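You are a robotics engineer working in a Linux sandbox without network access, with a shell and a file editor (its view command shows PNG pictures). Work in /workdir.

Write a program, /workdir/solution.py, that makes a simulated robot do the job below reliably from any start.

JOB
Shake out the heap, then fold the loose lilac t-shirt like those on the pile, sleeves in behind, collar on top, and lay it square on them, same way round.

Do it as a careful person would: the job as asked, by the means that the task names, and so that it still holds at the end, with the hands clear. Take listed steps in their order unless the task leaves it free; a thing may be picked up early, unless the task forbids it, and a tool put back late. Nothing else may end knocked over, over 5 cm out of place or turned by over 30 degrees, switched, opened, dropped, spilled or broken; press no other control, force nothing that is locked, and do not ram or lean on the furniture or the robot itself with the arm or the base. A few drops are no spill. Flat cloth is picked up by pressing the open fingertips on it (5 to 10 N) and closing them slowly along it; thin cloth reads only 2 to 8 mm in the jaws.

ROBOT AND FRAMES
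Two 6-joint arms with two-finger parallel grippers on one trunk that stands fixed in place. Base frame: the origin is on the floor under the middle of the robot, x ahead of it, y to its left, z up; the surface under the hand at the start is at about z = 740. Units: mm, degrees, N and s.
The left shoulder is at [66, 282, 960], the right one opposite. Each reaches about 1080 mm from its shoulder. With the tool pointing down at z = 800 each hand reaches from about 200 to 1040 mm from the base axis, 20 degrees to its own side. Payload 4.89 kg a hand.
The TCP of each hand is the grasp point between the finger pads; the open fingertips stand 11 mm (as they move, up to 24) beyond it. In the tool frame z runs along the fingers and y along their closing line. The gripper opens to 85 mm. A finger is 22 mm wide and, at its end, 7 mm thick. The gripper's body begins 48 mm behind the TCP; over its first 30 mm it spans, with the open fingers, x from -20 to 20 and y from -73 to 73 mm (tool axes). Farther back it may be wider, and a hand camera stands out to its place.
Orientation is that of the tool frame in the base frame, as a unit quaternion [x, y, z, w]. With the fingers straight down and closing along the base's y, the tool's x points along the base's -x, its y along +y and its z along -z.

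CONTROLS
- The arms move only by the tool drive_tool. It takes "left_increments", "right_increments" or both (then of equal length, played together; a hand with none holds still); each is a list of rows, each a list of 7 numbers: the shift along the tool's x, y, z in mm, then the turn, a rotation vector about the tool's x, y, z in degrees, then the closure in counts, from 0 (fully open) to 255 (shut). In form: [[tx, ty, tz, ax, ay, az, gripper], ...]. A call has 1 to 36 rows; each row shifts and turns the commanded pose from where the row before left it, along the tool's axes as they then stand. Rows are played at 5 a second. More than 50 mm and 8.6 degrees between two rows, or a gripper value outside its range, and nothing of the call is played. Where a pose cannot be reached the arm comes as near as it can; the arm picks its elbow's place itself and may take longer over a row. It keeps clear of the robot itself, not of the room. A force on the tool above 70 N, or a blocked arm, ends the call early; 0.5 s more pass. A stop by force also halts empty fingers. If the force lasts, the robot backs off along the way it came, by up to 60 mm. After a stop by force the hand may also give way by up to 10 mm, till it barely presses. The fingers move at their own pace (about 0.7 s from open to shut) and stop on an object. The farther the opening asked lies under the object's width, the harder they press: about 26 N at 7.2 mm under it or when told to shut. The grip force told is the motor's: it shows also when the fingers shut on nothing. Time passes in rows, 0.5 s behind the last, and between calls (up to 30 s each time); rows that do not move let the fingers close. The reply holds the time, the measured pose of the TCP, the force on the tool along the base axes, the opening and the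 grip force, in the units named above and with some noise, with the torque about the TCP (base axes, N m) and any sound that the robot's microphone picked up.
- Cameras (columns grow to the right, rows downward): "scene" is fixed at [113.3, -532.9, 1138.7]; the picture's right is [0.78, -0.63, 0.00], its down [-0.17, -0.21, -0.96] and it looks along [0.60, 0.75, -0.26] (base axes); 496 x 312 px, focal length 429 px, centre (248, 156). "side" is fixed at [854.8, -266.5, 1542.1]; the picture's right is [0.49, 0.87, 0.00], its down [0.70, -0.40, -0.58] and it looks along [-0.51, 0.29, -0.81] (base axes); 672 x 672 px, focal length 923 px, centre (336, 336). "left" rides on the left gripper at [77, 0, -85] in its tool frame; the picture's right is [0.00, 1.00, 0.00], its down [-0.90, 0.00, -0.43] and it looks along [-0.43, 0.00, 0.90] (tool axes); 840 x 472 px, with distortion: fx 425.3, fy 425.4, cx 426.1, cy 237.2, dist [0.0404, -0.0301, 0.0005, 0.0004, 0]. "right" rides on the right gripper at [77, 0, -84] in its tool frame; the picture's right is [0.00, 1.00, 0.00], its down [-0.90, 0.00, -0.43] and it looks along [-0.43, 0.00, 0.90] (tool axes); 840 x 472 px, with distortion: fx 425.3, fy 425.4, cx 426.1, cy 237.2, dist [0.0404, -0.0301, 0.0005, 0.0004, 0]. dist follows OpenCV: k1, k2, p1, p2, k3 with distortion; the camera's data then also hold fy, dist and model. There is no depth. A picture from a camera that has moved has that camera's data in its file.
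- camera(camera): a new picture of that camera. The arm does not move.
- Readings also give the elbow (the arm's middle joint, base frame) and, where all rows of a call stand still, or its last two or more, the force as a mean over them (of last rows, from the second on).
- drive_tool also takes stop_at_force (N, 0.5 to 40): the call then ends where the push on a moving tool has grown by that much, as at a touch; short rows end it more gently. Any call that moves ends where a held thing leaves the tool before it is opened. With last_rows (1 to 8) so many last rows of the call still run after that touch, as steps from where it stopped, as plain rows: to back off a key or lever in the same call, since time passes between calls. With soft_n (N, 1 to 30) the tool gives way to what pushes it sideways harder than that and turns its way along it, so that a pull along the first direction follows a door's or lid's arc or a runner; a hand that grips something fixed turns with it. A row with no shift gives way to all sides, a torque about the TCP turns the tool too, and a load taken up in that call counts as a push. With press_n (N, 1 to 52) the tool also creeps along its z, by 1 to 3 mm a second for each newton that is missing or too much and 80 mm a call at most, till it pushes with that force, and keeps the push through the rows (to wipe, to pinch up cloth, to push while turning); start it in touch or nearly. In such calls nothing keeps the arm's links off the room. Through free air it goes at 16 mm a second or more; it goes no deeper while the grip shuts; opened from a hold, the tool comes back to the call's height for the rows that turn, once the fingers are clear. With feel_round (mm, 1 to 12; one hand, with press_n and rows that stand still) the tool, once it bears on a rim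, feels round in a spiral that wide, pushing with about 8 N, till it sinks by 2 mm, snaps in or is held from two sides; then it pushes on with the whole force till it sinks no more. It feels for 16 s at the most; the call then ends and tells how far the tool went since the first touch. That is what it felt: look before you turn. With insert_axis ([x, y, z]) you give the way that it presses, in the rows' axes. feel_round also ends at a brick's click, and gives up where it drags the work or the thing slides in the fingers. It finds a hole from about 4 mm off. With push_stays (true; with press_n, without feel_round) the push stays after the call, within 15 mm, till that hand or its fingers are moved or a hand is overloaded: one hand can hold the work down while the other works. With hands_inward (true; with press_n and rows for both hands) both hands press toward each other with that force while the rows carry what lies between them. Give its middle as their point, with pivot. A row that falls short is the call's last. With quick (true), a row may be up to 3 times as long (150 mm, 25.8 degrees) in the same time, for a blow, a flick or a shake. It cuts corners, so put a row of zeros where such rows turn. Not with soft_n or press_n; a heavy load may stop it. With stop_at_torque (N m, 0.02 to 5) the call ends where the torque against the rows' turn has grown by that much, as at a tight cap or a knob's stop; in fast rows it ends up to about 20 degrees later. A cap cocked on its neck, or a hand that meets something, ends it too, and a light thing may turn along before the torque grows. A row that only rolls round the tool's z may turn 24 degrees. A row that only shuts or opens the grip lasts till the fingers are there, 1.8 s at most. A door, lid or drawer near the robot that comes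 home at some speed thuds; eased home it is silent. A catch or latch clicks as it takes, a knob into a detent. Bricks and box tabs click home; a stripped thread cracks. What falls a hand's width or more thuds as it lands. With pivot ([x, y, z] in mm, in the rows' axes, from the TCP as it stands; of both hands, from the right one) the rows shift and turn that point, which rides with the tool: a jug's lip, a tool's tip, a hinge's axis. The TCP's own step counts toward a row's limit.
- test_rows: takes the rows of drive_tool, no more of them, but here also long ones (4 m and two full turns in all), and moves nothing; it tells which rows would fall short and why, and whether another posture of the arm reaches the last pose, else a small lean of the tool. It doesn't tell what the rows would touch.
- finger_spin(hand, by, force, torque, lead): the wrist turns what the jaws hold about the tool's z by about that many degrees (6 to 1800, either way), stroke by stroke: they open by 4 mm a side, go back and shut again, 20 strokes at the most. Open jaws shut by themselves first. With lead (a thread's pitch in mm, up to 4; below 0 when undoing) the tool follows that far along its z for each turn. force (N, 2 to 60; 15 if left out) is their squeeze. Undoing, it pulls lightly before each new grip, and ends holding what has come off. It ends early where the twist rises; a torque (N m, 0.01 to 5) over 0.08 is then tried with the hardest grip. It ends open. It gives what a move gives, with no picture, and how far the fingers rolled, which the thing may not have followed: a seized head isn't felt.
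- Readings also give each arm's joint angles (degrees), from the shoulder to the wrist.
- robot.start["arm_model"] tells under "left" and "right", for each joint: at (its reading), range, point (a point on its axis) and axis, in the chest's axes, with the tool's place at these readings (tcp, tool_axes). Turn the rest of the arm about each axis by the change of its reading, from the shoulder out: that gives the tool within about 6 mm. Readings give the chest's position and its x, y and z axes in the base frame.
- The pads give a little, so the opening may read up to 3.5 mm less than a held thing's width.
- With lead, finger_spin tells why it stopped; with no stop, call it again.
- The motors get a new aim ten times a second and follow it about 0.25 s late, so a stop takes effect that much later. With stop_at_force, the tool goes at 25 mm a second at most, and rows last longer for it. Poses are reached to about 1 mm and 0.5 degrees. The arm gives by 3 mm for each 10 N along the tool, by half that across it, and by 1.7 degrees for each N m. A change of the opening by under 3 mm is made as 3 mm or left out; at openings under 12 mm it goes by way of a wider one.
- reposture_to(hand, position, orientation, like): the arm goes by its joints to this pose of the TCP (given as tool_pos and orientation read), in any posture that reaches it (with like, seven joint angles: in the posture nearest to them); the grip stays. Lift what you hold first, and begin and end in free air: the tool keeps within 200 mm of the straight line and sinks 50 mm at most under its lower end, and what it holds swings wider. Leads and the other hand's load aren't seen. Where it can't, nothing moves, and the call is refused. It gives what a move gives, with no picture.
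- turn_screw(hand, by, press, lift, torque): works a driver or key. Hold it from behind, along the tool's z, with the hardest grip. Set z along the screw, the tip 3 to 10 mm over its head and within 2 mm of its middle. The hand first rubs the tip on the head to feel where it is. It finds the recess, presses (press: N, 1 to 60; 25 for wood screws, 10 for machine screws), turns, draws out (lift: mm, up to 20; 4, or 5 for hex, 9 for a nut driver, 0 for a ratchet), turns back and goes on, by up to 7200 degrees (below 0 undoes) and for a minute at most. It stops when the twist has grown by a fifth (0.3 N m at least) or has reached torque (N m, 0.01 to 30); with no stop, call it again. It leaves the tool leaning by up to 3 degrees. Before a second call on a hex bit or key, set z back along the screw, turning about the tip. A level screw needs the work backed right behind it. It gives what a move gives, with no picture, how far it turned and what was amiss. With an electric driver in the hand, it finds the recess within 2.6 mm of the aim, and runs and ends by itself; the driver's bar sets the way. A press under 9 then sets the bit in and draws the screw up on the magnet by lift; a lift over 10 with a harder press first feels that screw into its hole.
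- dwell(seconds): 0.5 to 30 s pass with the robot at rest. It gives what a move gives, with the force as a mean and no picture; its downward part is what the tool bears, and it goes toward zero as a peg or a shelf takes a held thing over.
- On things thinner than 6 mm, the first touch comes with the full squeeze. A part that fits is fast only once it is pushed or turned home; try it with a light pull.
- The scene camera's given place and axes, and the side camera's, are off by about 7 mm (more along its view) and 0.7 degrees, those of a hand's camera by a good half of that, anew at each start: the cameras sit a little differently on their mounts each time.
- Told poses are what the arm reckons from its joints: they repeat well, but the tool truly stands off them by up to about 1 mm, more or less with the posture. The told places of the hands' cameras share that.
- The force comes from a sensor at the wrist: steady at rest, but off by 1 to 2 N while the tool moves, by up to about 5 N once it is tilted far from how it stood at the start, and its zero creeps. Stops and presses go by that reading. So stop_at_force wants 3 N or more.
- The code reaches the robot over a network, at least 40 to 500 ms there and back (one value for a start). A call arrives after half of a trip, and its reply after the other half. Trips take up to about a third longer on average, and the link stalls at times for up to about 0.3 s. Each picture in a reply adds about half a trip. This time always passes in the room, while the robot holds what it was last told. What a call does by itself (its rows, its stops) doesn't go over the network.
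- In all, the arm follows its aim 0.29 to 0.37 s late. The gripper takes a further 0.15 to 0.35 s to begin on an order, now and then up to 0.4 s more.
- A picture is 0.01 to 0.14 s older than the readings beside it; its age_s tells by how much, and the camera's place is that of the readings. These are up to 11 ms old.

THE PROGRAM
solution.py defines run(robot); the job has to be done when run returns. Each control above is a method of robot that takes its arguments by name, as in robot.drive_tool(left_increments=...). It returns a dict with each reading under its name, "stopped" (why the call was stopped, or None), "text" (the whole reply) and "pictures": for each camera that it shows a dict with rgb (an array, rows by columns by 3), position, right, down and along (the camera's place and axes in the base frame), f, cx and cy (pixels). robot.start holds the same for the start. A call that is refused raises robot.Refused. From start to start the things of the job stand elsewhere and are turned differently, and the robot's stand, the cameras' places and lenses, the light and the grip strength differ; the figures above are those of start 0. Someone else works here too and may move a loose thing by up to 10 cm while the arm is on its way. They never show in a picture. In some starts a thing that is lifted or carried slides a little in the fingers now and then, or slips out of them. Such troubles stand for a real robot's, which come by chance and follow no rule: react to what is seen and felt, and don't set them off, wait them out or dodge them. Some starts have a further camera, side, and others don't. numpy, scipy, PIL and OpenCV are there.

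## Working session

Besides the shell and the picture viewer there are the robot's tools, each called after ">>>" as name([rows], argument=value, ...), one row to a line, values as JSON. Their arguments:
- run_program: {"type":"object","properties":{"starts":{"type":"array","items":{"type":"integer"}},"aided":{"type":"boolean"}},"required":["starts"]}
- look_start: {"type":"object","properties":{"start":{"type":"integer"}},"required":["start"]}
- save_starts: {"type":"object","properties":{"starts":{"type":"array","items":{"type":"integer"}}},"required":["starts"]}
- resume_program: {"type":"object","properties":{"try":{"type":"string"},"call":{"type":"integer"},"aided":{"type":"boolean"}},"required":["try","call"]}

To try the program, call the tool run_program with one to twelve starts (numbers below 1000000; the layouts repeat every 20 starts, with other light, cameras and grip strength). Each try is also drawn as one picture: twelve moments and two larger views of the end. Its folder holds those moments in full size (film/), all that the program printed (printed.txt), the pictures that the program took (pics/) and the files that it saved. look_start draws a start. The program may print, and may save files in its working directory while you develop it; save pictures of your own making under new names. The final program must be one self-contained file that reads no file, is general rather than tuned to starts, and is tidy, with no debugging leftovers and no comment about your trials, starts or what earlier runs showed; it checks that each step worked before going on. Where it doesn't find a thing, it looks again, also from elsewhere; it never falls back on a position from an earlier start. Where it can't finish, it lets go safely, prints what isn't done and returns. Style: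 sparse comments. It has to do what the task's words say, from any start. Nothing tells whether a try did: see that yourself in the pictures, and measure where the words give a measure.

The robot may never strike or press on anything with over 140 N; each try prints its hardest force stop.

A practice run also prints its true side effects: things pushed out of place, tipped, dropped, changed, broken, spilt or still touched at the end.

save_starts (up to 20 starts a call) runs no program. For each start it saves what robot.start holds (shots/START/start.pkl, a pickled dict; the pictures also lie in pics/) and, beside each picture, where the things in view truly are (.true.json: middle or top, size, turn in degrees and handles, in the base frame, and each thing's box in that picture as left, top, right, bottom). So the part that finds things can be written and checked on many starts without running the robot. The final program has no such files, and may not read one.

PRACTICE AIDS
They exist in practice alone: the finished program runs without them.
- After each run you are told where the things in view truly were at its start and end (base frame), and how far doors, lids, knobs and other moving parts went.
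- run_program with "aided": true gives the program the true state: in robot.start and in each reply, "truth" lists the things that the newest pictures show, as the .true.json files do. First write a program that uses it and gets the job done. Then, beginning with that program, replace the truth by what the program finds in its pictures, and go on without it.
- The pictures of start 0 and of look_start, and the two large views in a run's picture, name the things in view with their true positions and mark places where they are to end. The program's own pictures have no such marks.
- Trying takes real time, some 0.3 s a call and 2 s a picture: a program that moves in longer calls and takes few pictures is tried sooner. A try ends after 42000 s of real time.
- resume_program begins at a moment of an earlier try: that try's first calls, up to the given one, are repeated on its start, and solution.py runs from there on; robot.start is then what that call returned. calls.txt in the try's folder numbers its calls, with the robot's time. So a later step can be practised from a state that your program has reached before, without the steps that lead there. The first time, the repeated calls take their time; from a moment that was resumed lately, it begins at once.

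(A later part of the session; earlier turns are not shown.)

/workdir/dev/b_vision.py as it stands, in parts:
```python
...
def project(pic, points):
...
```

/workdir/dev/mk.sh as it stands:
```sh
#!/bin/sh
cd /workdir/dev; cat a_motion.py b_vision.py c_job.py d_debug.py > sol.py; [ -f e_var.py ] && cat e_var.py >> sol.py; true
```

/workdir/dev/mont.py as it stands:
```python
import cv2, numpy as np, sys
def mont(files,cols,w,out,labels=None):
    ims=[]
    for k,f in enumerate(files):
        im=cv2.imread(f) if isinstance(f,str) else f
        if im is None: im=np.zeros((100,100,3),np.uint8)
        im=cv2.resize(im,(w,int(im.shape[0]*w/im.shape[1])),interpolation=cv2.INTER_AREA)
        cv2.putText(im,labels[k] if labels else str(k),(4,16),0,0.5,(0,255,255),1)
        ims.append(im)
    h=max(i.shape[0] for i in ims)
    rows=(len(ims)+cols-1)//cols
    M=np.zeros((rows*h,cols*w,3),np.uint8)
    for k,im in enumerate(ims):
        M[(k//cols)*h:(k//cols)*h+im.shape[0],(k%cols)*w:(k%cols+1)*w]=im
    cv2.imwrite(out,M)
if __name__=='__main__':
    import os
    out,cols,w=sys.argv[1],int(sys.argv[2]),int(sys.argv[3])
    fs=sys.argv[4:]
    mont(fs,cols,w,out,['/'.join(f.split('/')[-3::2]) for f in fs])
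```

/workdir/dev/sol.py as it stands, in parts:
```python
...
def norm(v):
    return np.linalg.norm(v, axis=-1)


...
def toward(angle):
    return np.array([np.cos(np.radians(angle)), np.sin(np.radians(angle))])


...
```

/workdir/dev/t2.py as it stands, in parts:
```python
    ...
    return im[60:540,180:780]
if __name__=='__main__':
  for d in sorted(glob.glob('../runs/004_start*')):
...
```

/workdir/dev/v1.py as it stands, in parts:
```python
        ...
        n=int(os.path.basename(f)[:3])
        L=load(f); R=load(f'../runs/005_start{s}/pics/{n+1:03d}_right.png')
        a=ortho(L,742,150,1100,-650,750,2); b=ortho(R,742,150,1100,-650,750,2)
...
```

View /workdir/dev/m.png

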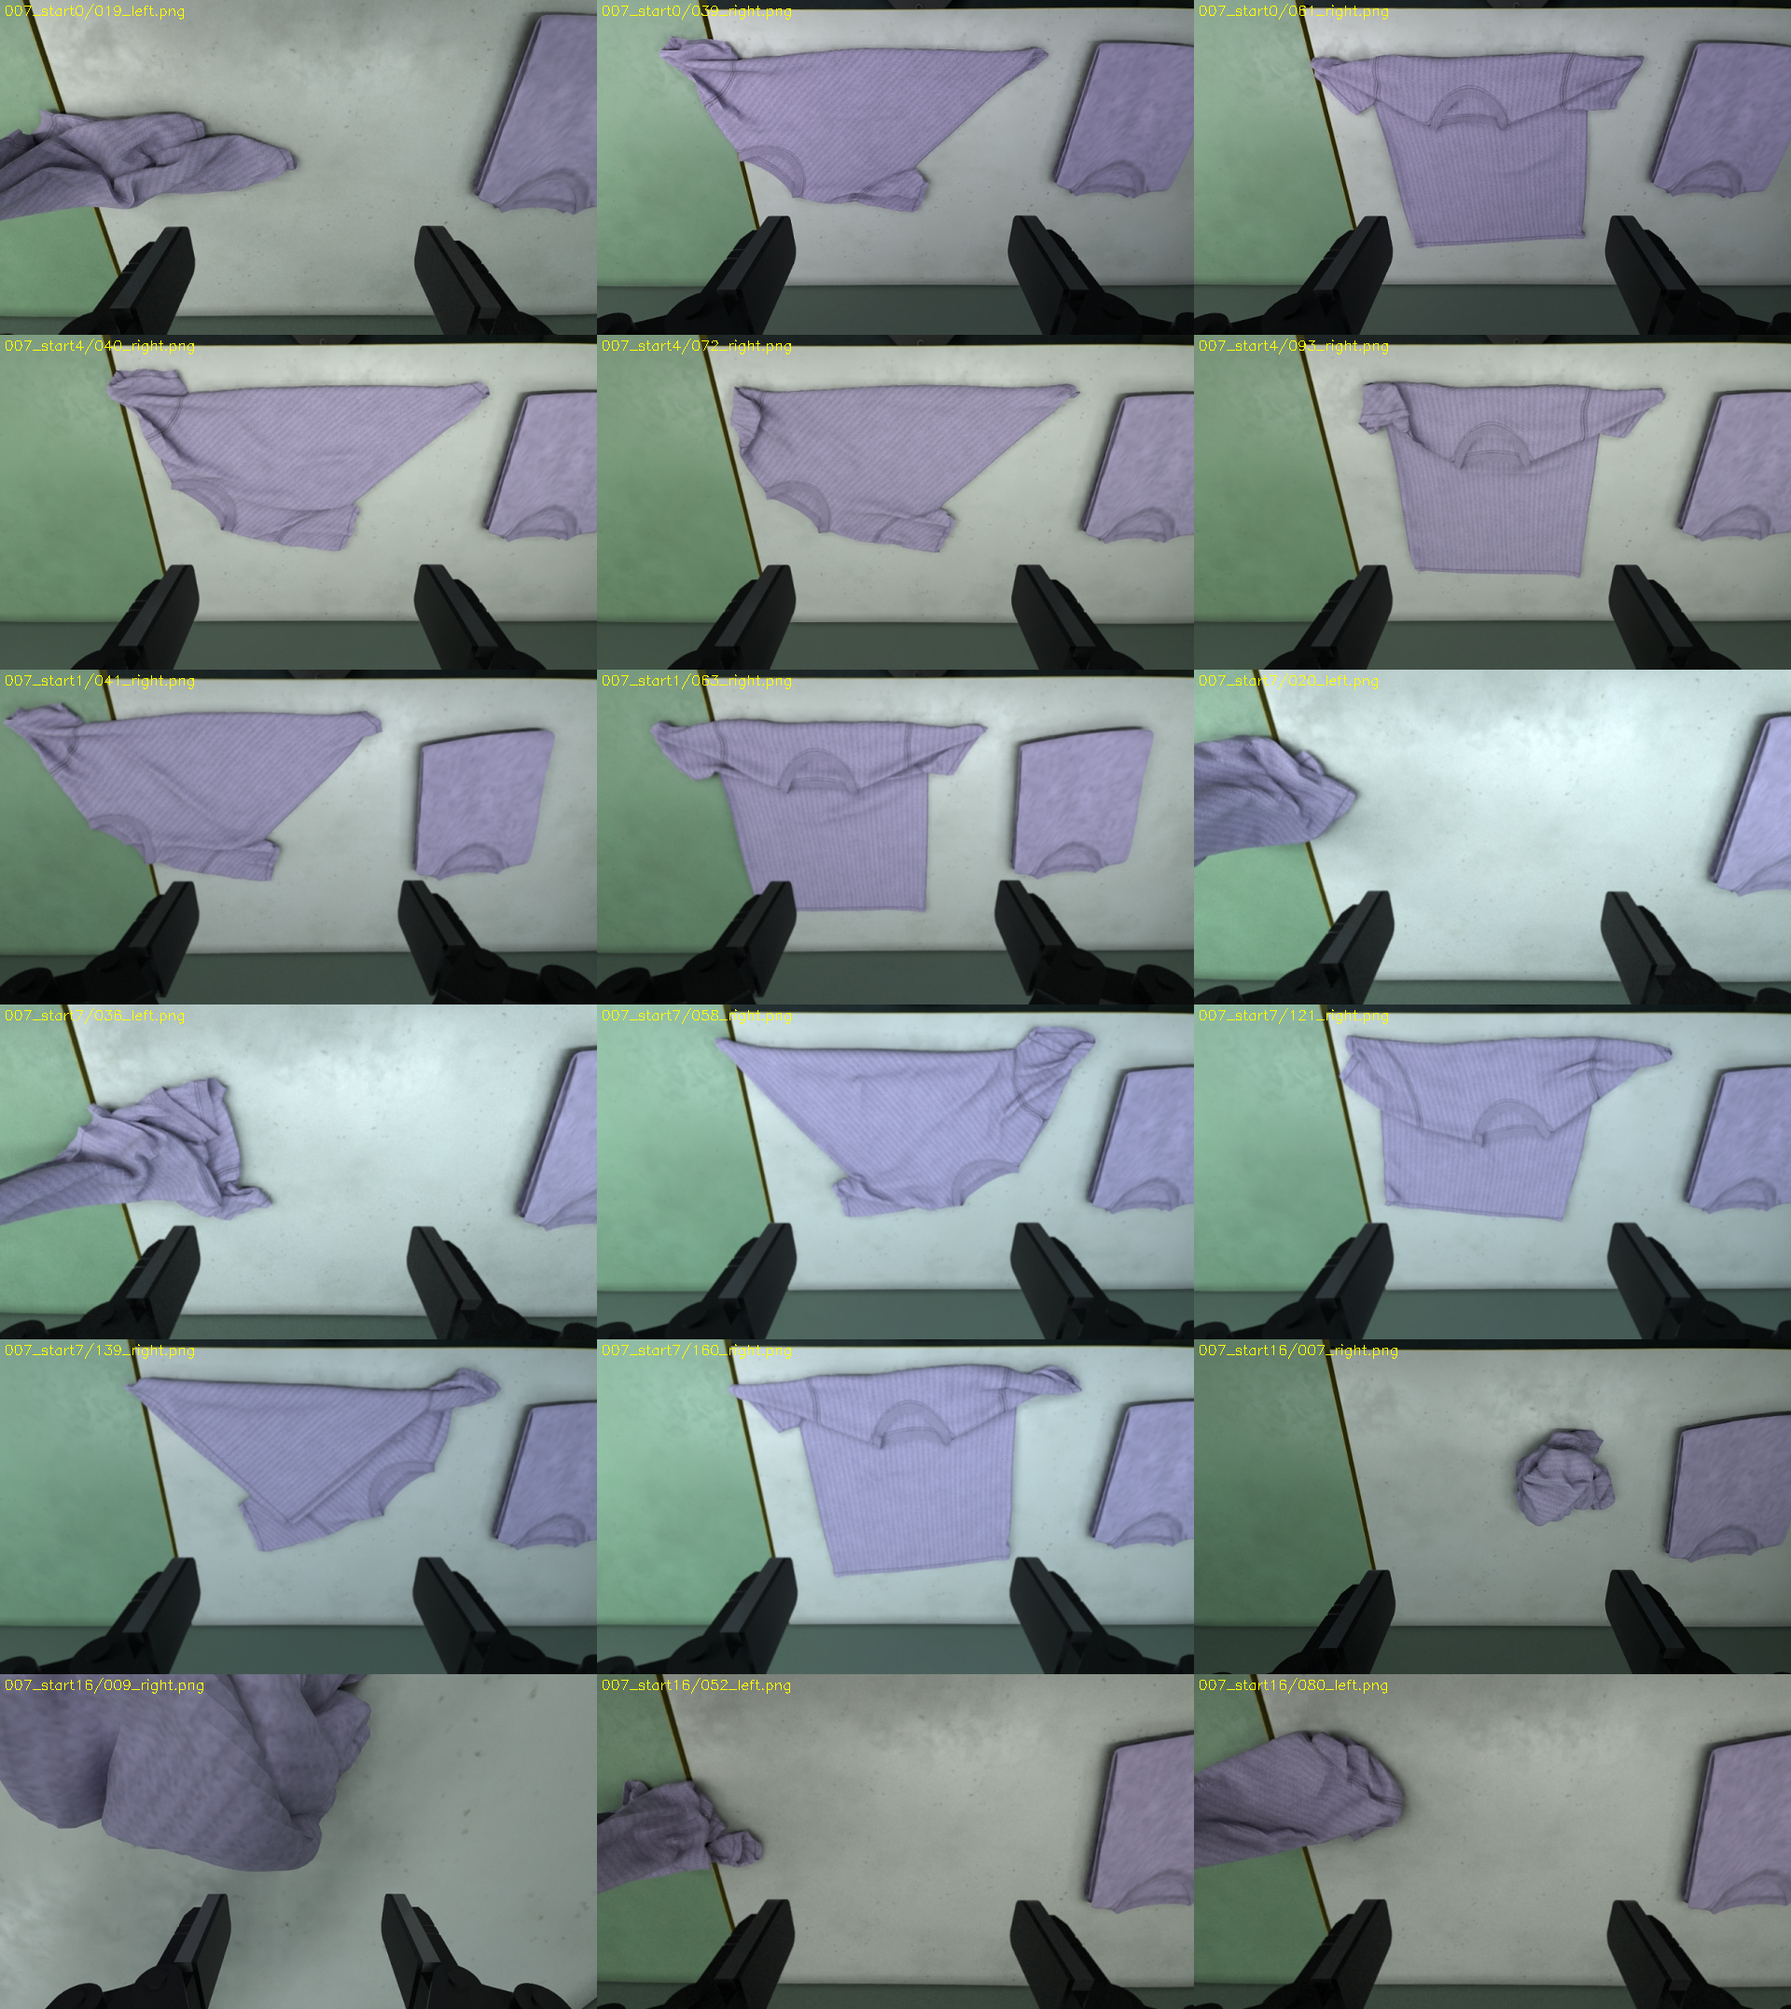

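```bash
cd /workdir/dev; cat util.py | head -30; cat > o1.py <<'E'
import sys, json, numpy as np, cv2
exec(open('a_motion.py').read()); exec(open('b_vision.py').read())
def load(f):
    j=json.load(open(f[:-4]+'.json')); j={k:(np.array(v,float) if isinstance(v,list) else v) for k,v in j.items()}
    j['rgb']=cv2.imread(f)[...,::-1]; return j
def ortho(f,x0,x1,y0,y1,z=744,res=1.0,grid=50):
    p=load(f)
    X,Y=np.meshgrid(np.arange(x1,x0,-res),np.arange(y1,y0,-res),indexing='ij')
    uv=project(p,np.dstack([X,Y,np.full(X.shape,z)])).astype(np.float32)
    im=cv2.remap(np.ascontiguousarray(p['rgb'][...,::-1]),uv[...,0],uv[...,1],cv2.INTER_CUBIC)
    if grid:
      for x in range(int(np.ceil(x0/grid))*grid,int(x1),grid):
        r=int((x1-x)/res); im[r,::4]=(0,200,255); cv2.putText(im,str(x),(0,r-2),0,0.35,(0,0,200),1)
      for y in range(int(np.ceil(y0/grid))*grid,int(y1),grid):
        c=min(int((y1-y)/res),im.shape[1]-1); im[::4,c]=(0,200,255); cv2.putText(im,str(y),(c+1,10),0,0.35,(0,0,200),1)
    return im
if __name__=='__main__':
    R='/workdir/runs/007_start'
    rows=[]
    for s,fs in (('0',['082','096','111']),('13',['084','098','110'])):
        rows.append(np.hstack([ortho(R+s+'/pics/'+f+'_right.png',210,960,-370,330,res=1.1) for f in fs]))
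    cv2.imwrite('m.png',np.vstack(rows))
E
python3 o1.py
```

```text
import sys, json, glob, os
sys.path.insert(0,'/workdir/dev')
import numpy as np, cv2
from lib import *
from mont import mont
def load(f):
    d=json.load(open(f[:-4]+'.json'))
    d={k:(np.array(v,float) if isinstance(v,list) else v) for k,v in d.items()}
    d['rgb']=cv2.imread(f)[...,::-1].copy()
    return d
def ortho(pic,z=740,x0=100,x1=1200,y0=-900,y1=1100,res=2):
    X,Y=np.meshgrid(np.arange(x1,x0,-res),np.arange(y1,y0,-res),indexing='ij')
    uv=project(pic,np.stack([X,Y,np.full(X.shape,z)],-1)).astype(np.float32)
    return cv2.remap(pic['rgb'],uv[...,0],uv[...,1],cv2.INTER_LINEAR)
def grid(im,x1=1200,y1=1100,res=2):
    im=im.copy()
    for r in range(0,im.shape[0],100//res):
        cv2.line(im,(0,r),(8,r),(255,255,0)); cv2.putText(im,str(x1-r*res),(10,r+4),0,0.35,(255,255,0))
        for c in range(0,im.shape[1],100//res): cv2.circle(im,(c,r),1,(255,0,0),-1)
    for c in range(0,im.shape[1],100//res): cv2.putText(im,str(y1-c*res),(c-10,im.shape[0]-4),0,0.35,(255,255,0))
    return im
```

View /workdir/dev/m.png

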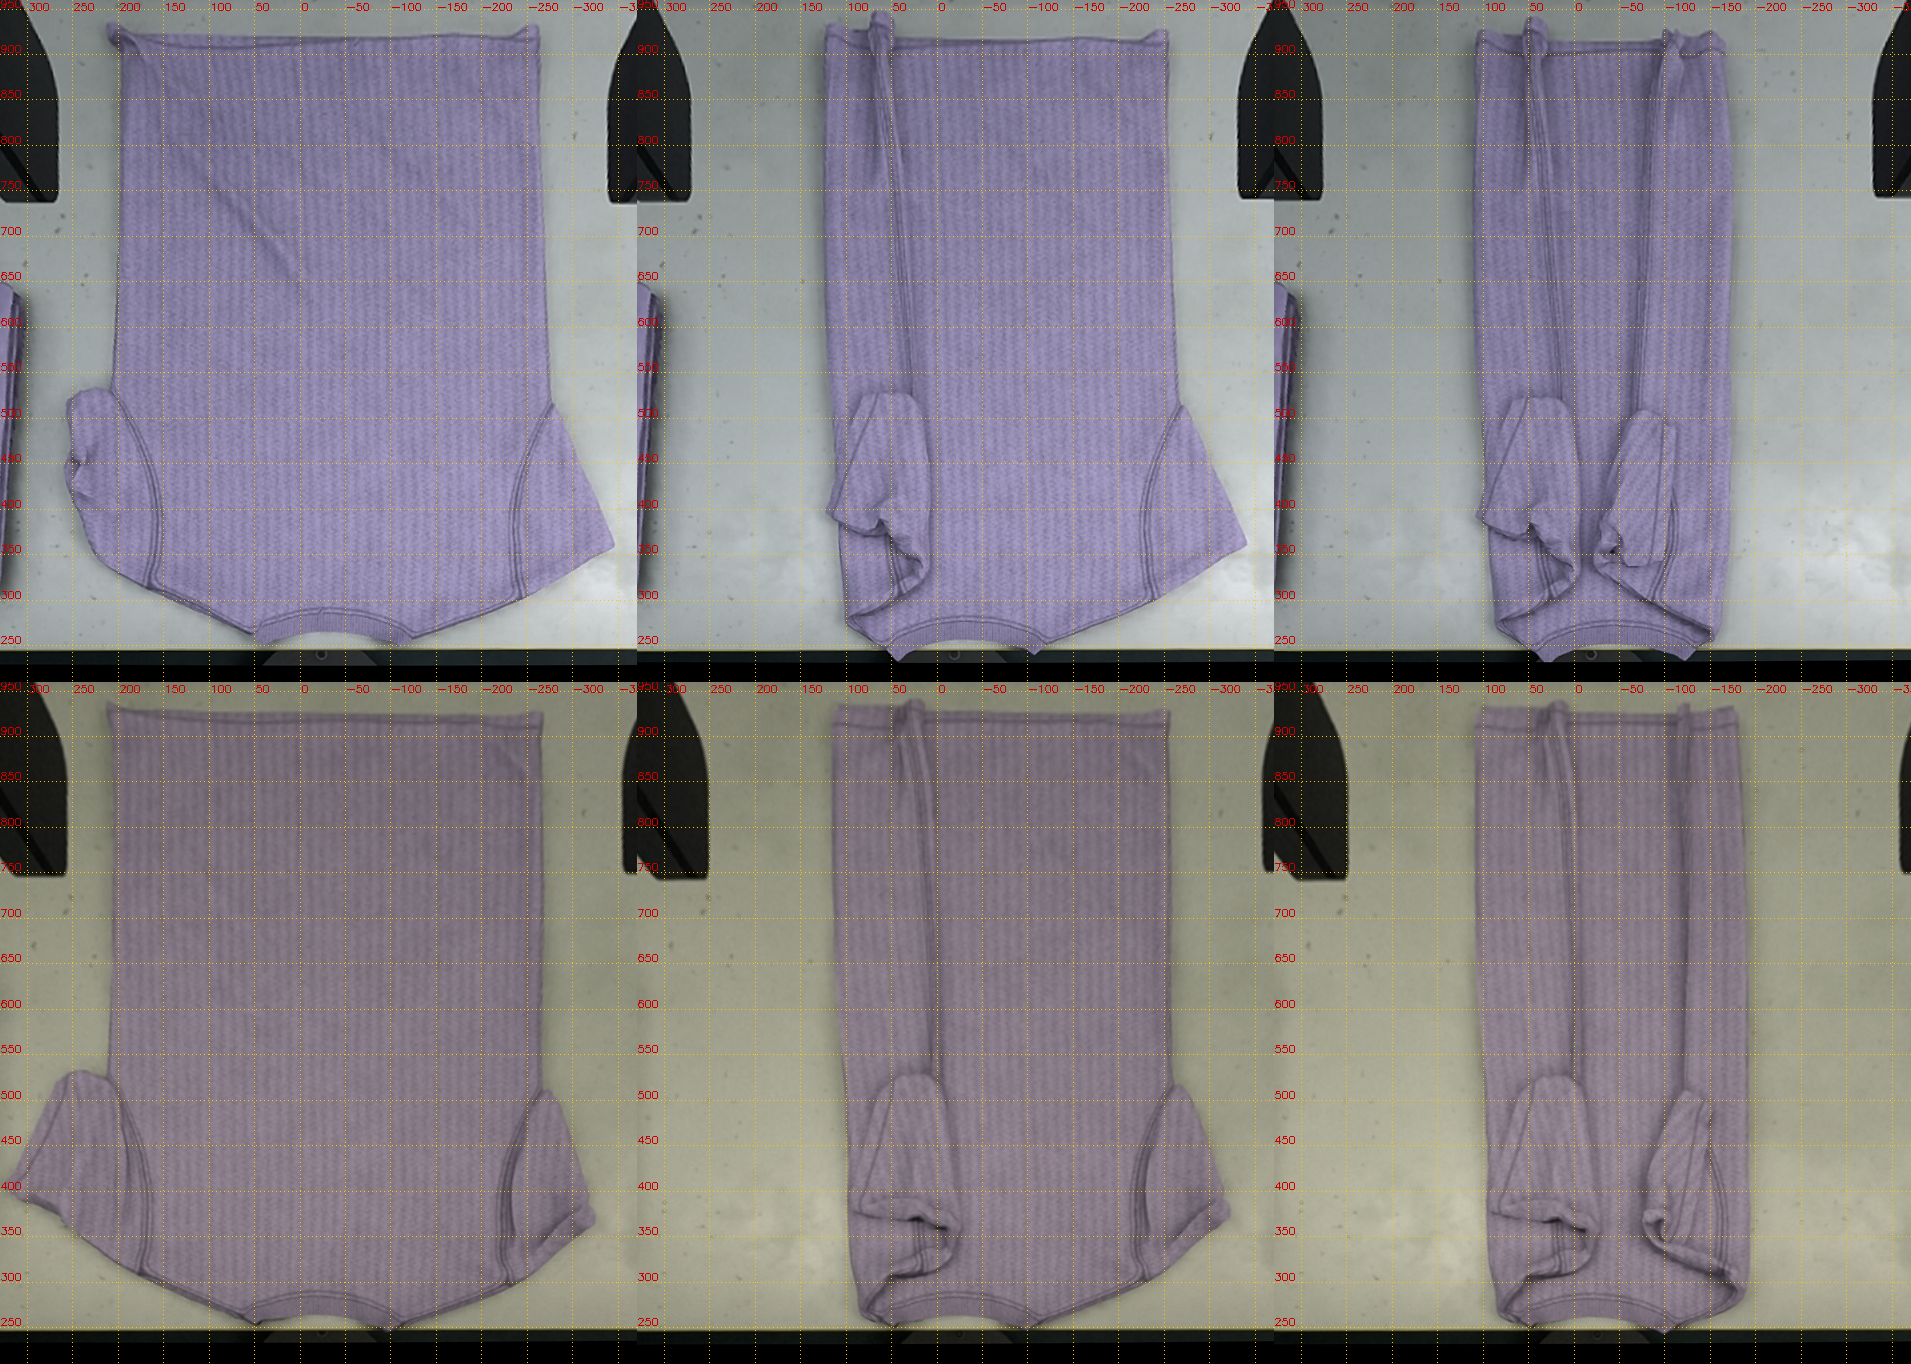

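```bash
cd /workdir/dev; cat > o2.py <<'E'
exec(open('o1.py').read().split("if __name__")[0])
R='/workdir/runs/007_start'
def box(im,x1,y1,res,c,yaw,col):
    u=toward(yaw); v=toward(yaw+90)
    P=np.array([c+a*143*u+b*186*v for a,b in ((1,1),(1,-1),(-1,-1),(-1,1))])
    cv2.polylines(im,[np.round(np.c_[(y1-P[:,1])/res,(x1-P[:,0])/res]).astype(np.int32)],True,col,1)
a=ortho(R+'13/pics/127_right.png',380,820,-240,160,z=752,res=.6)
b=ortho(R+'13/pics/126_left.png',300,740,300,700,z=772,res=.6); box(b,740,700,.6,np.array([513,499]),-90,(0,0,255)); box(b,740,700,.6,np.array([530,503]),-92,(0,255,0))
c=ortho(R+'7/pics/057_left.png',370,810,335,735,z=772,res=.6); box(c,810,735,.6,np.array([581,535]),-88,(0,0,255)); box(c,810,735,.6,np.array([597,542]),-90,(0,255,0))
d=ortho(R+'13/pics/129_left.png',640,810,-100,140,z=752,res=.3)
e=ortho(R+'13/pics/130_right.png',640,810,-220,20,z=752,res=.3)
top=np.hstack([a,b,c]); bot=np.hstack([d,e]); bot=np.pad(bot,((0,0),(0,top.shape[1]-bot.shape[1]),(0,0)))
cv2.imwrite('m.png',np.vstack([top,bot]))
E
python3 o2.py; python3 - <<'E'
import json,glob,numpy as np
for s in range(20):
    t={}
    for f in glob.glob(f'/workdir/shots/{s}/pics/*.true.json'):
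        for th in json.load(open(f))['things']:
            t[(th['name'],th['centre'][2])]=th
    h=[v for k,v in t.items() if k[0].startswith('lilac')][0]; p=t.get(('folded lilac t-shirt',769.0)); q=t.get(('folded lilac t-shirt',749.0))
    c=np.array(p['centre'][:2]); a=np.radians(p['yaw']+90); u=np.array([np.cos(a),np.sin(a)]); v=np.array([-u[1],u[0]])
    r=lambda ah,l: round(np.linalg.norm(c+(ah-186)*u+l*v-[60,-420]))
    print(s,'heap',h['centre'][:2],'sleeve',h['own_corners'][2][:2],'pile',p['centre'][:2],p['yaw']+90,'low',np.array(q['centre'][:2])-c if q else None,'r(330,-120)',r(330,-120),'r(265,-120)',r(265,-120))
E
```

```text
0 heap [500.0, 52.0] sleeve [419.0, -73.0] pile [497.0, 445.0] -3.0 low [16. -1.] r(330,-120) 935 r(265,-120) 899
1 heap [500.0, 52.0] sleeve [419.0, -73.0] pile [536.0, 338.0] 7.0 low [14. 13.] r(330,-120) 912 r(265,-120) 863
2 heap [566.0, 57.0] sleeve [647.0, 183.0] pile [636.0, 452.0] 14.0 low [12. 12.] r(330,-120) 1086 r(265,-120) 1032
3 heap [500.0, 52.0] sleeve [419.0, -73.0] pile [579.0, 478.0] -21.0 low [13.  8.] r(330,-120) 955 r(265,-120) 936
4 heap [500.0, 53.0] sleeve [419.0, -73.0] pile [520.0, 510.0] 0.0 low [17.  4.] r(330,-120) 1010 r(265,-120) 973
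5 heap [500.0, 52.0] sleeve [419.0, -73.0] pile [484.0, 405.0] 5.0 low [15. 10.] r(330,-120) 922 r(265,-120) 878
6 heap [500.0, 53.0] sleeve [419.0, -73.0] pile [549.0, 405.0] -12.0 low [16.  4.] r(330,-120) 908 r(265,-120) 878
7 heap [566.0, 57.0] sleeve [647.0, 183.0] pile [581.0, 535.0] 2.0 low [16.  7.] r(330,-120) 1074 r(265,-120) 1033
8 heap [500.0, 53.0] sleeve [419.0, -73.0] pile [490.0, 422.0] -5.0 low [17. -3.] r(330,-120) 906 r(265,-120) 872
9 heap [500.0, 53.0] sleeve [419.0, -73.0] pile [531.0, 342.0] -13.0 low [15.  5.] r(330,-120) 847 r(265,-120) 815
10 heap [500.0, 53.0] sleeve [419.0, -73.0] pile [511.0, 352.0] -2.0 low [17.  1.] r(330,-120) 876 r(265,-120) 835
11 heap [500.0, 53.0] sleeve [419.0, -73.0] pile [505.0, 368.0] -3.0 low [17. -1.] r(330,-120) 881 r(265,-120) 842
12 heap [566.0, 57.0] sleeve [647.0, 183.0] pile [652.0, 387.0] 1.0 low [17.  5.] r(330,-120) 1010 r(265,-120) 963
13 heap [500.0, 52.0] sleeve [419.0, -73.0] pile [513.0, 499.0] 0.0 low [17.  4.] r(330,-120) 997 r(265,-120) 960
14 heap [500.0, 52.0] sleeve [419.0, -73.0] pile [564.0, 515.0] -16.0 low [14.  7.] r(330,-120) 990 r(265,-120) 967
15 heap [566.0, 57.0] sleeve [647.0, 183.0] pile [557.0, 509.0] 3.0 low [16.  7.] r(330,-120) 1042 r(265,-120) 1000
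16 heap [666.0, 57.0] sleeve [747.0, 183.0] pile [711.0, 471.0] 8.0 low [14. 15.] r(330,-120) 1133 r(265,-120) 1082
17 heap [550.0, 52.0] sleeve [469.0, -73.0] pile [541.0, 475.0] -2.0 low [17.  1.] r(330,-120) 989 r(265,-120) 951
18 heap [566.0, 57.0] sleeve [647.0, 183.0] pile [638.0, 449.0] 8.0 low [14. 14.] r(330,-120) 1066 r(265,-120) 1016
19 heap [566.0, 57.0] sleeve [647.0, 183.0] pile [544.0, 487.0] -11.0 low [15.  2.] r(330,-120) 971 r(265,-120) 943
```

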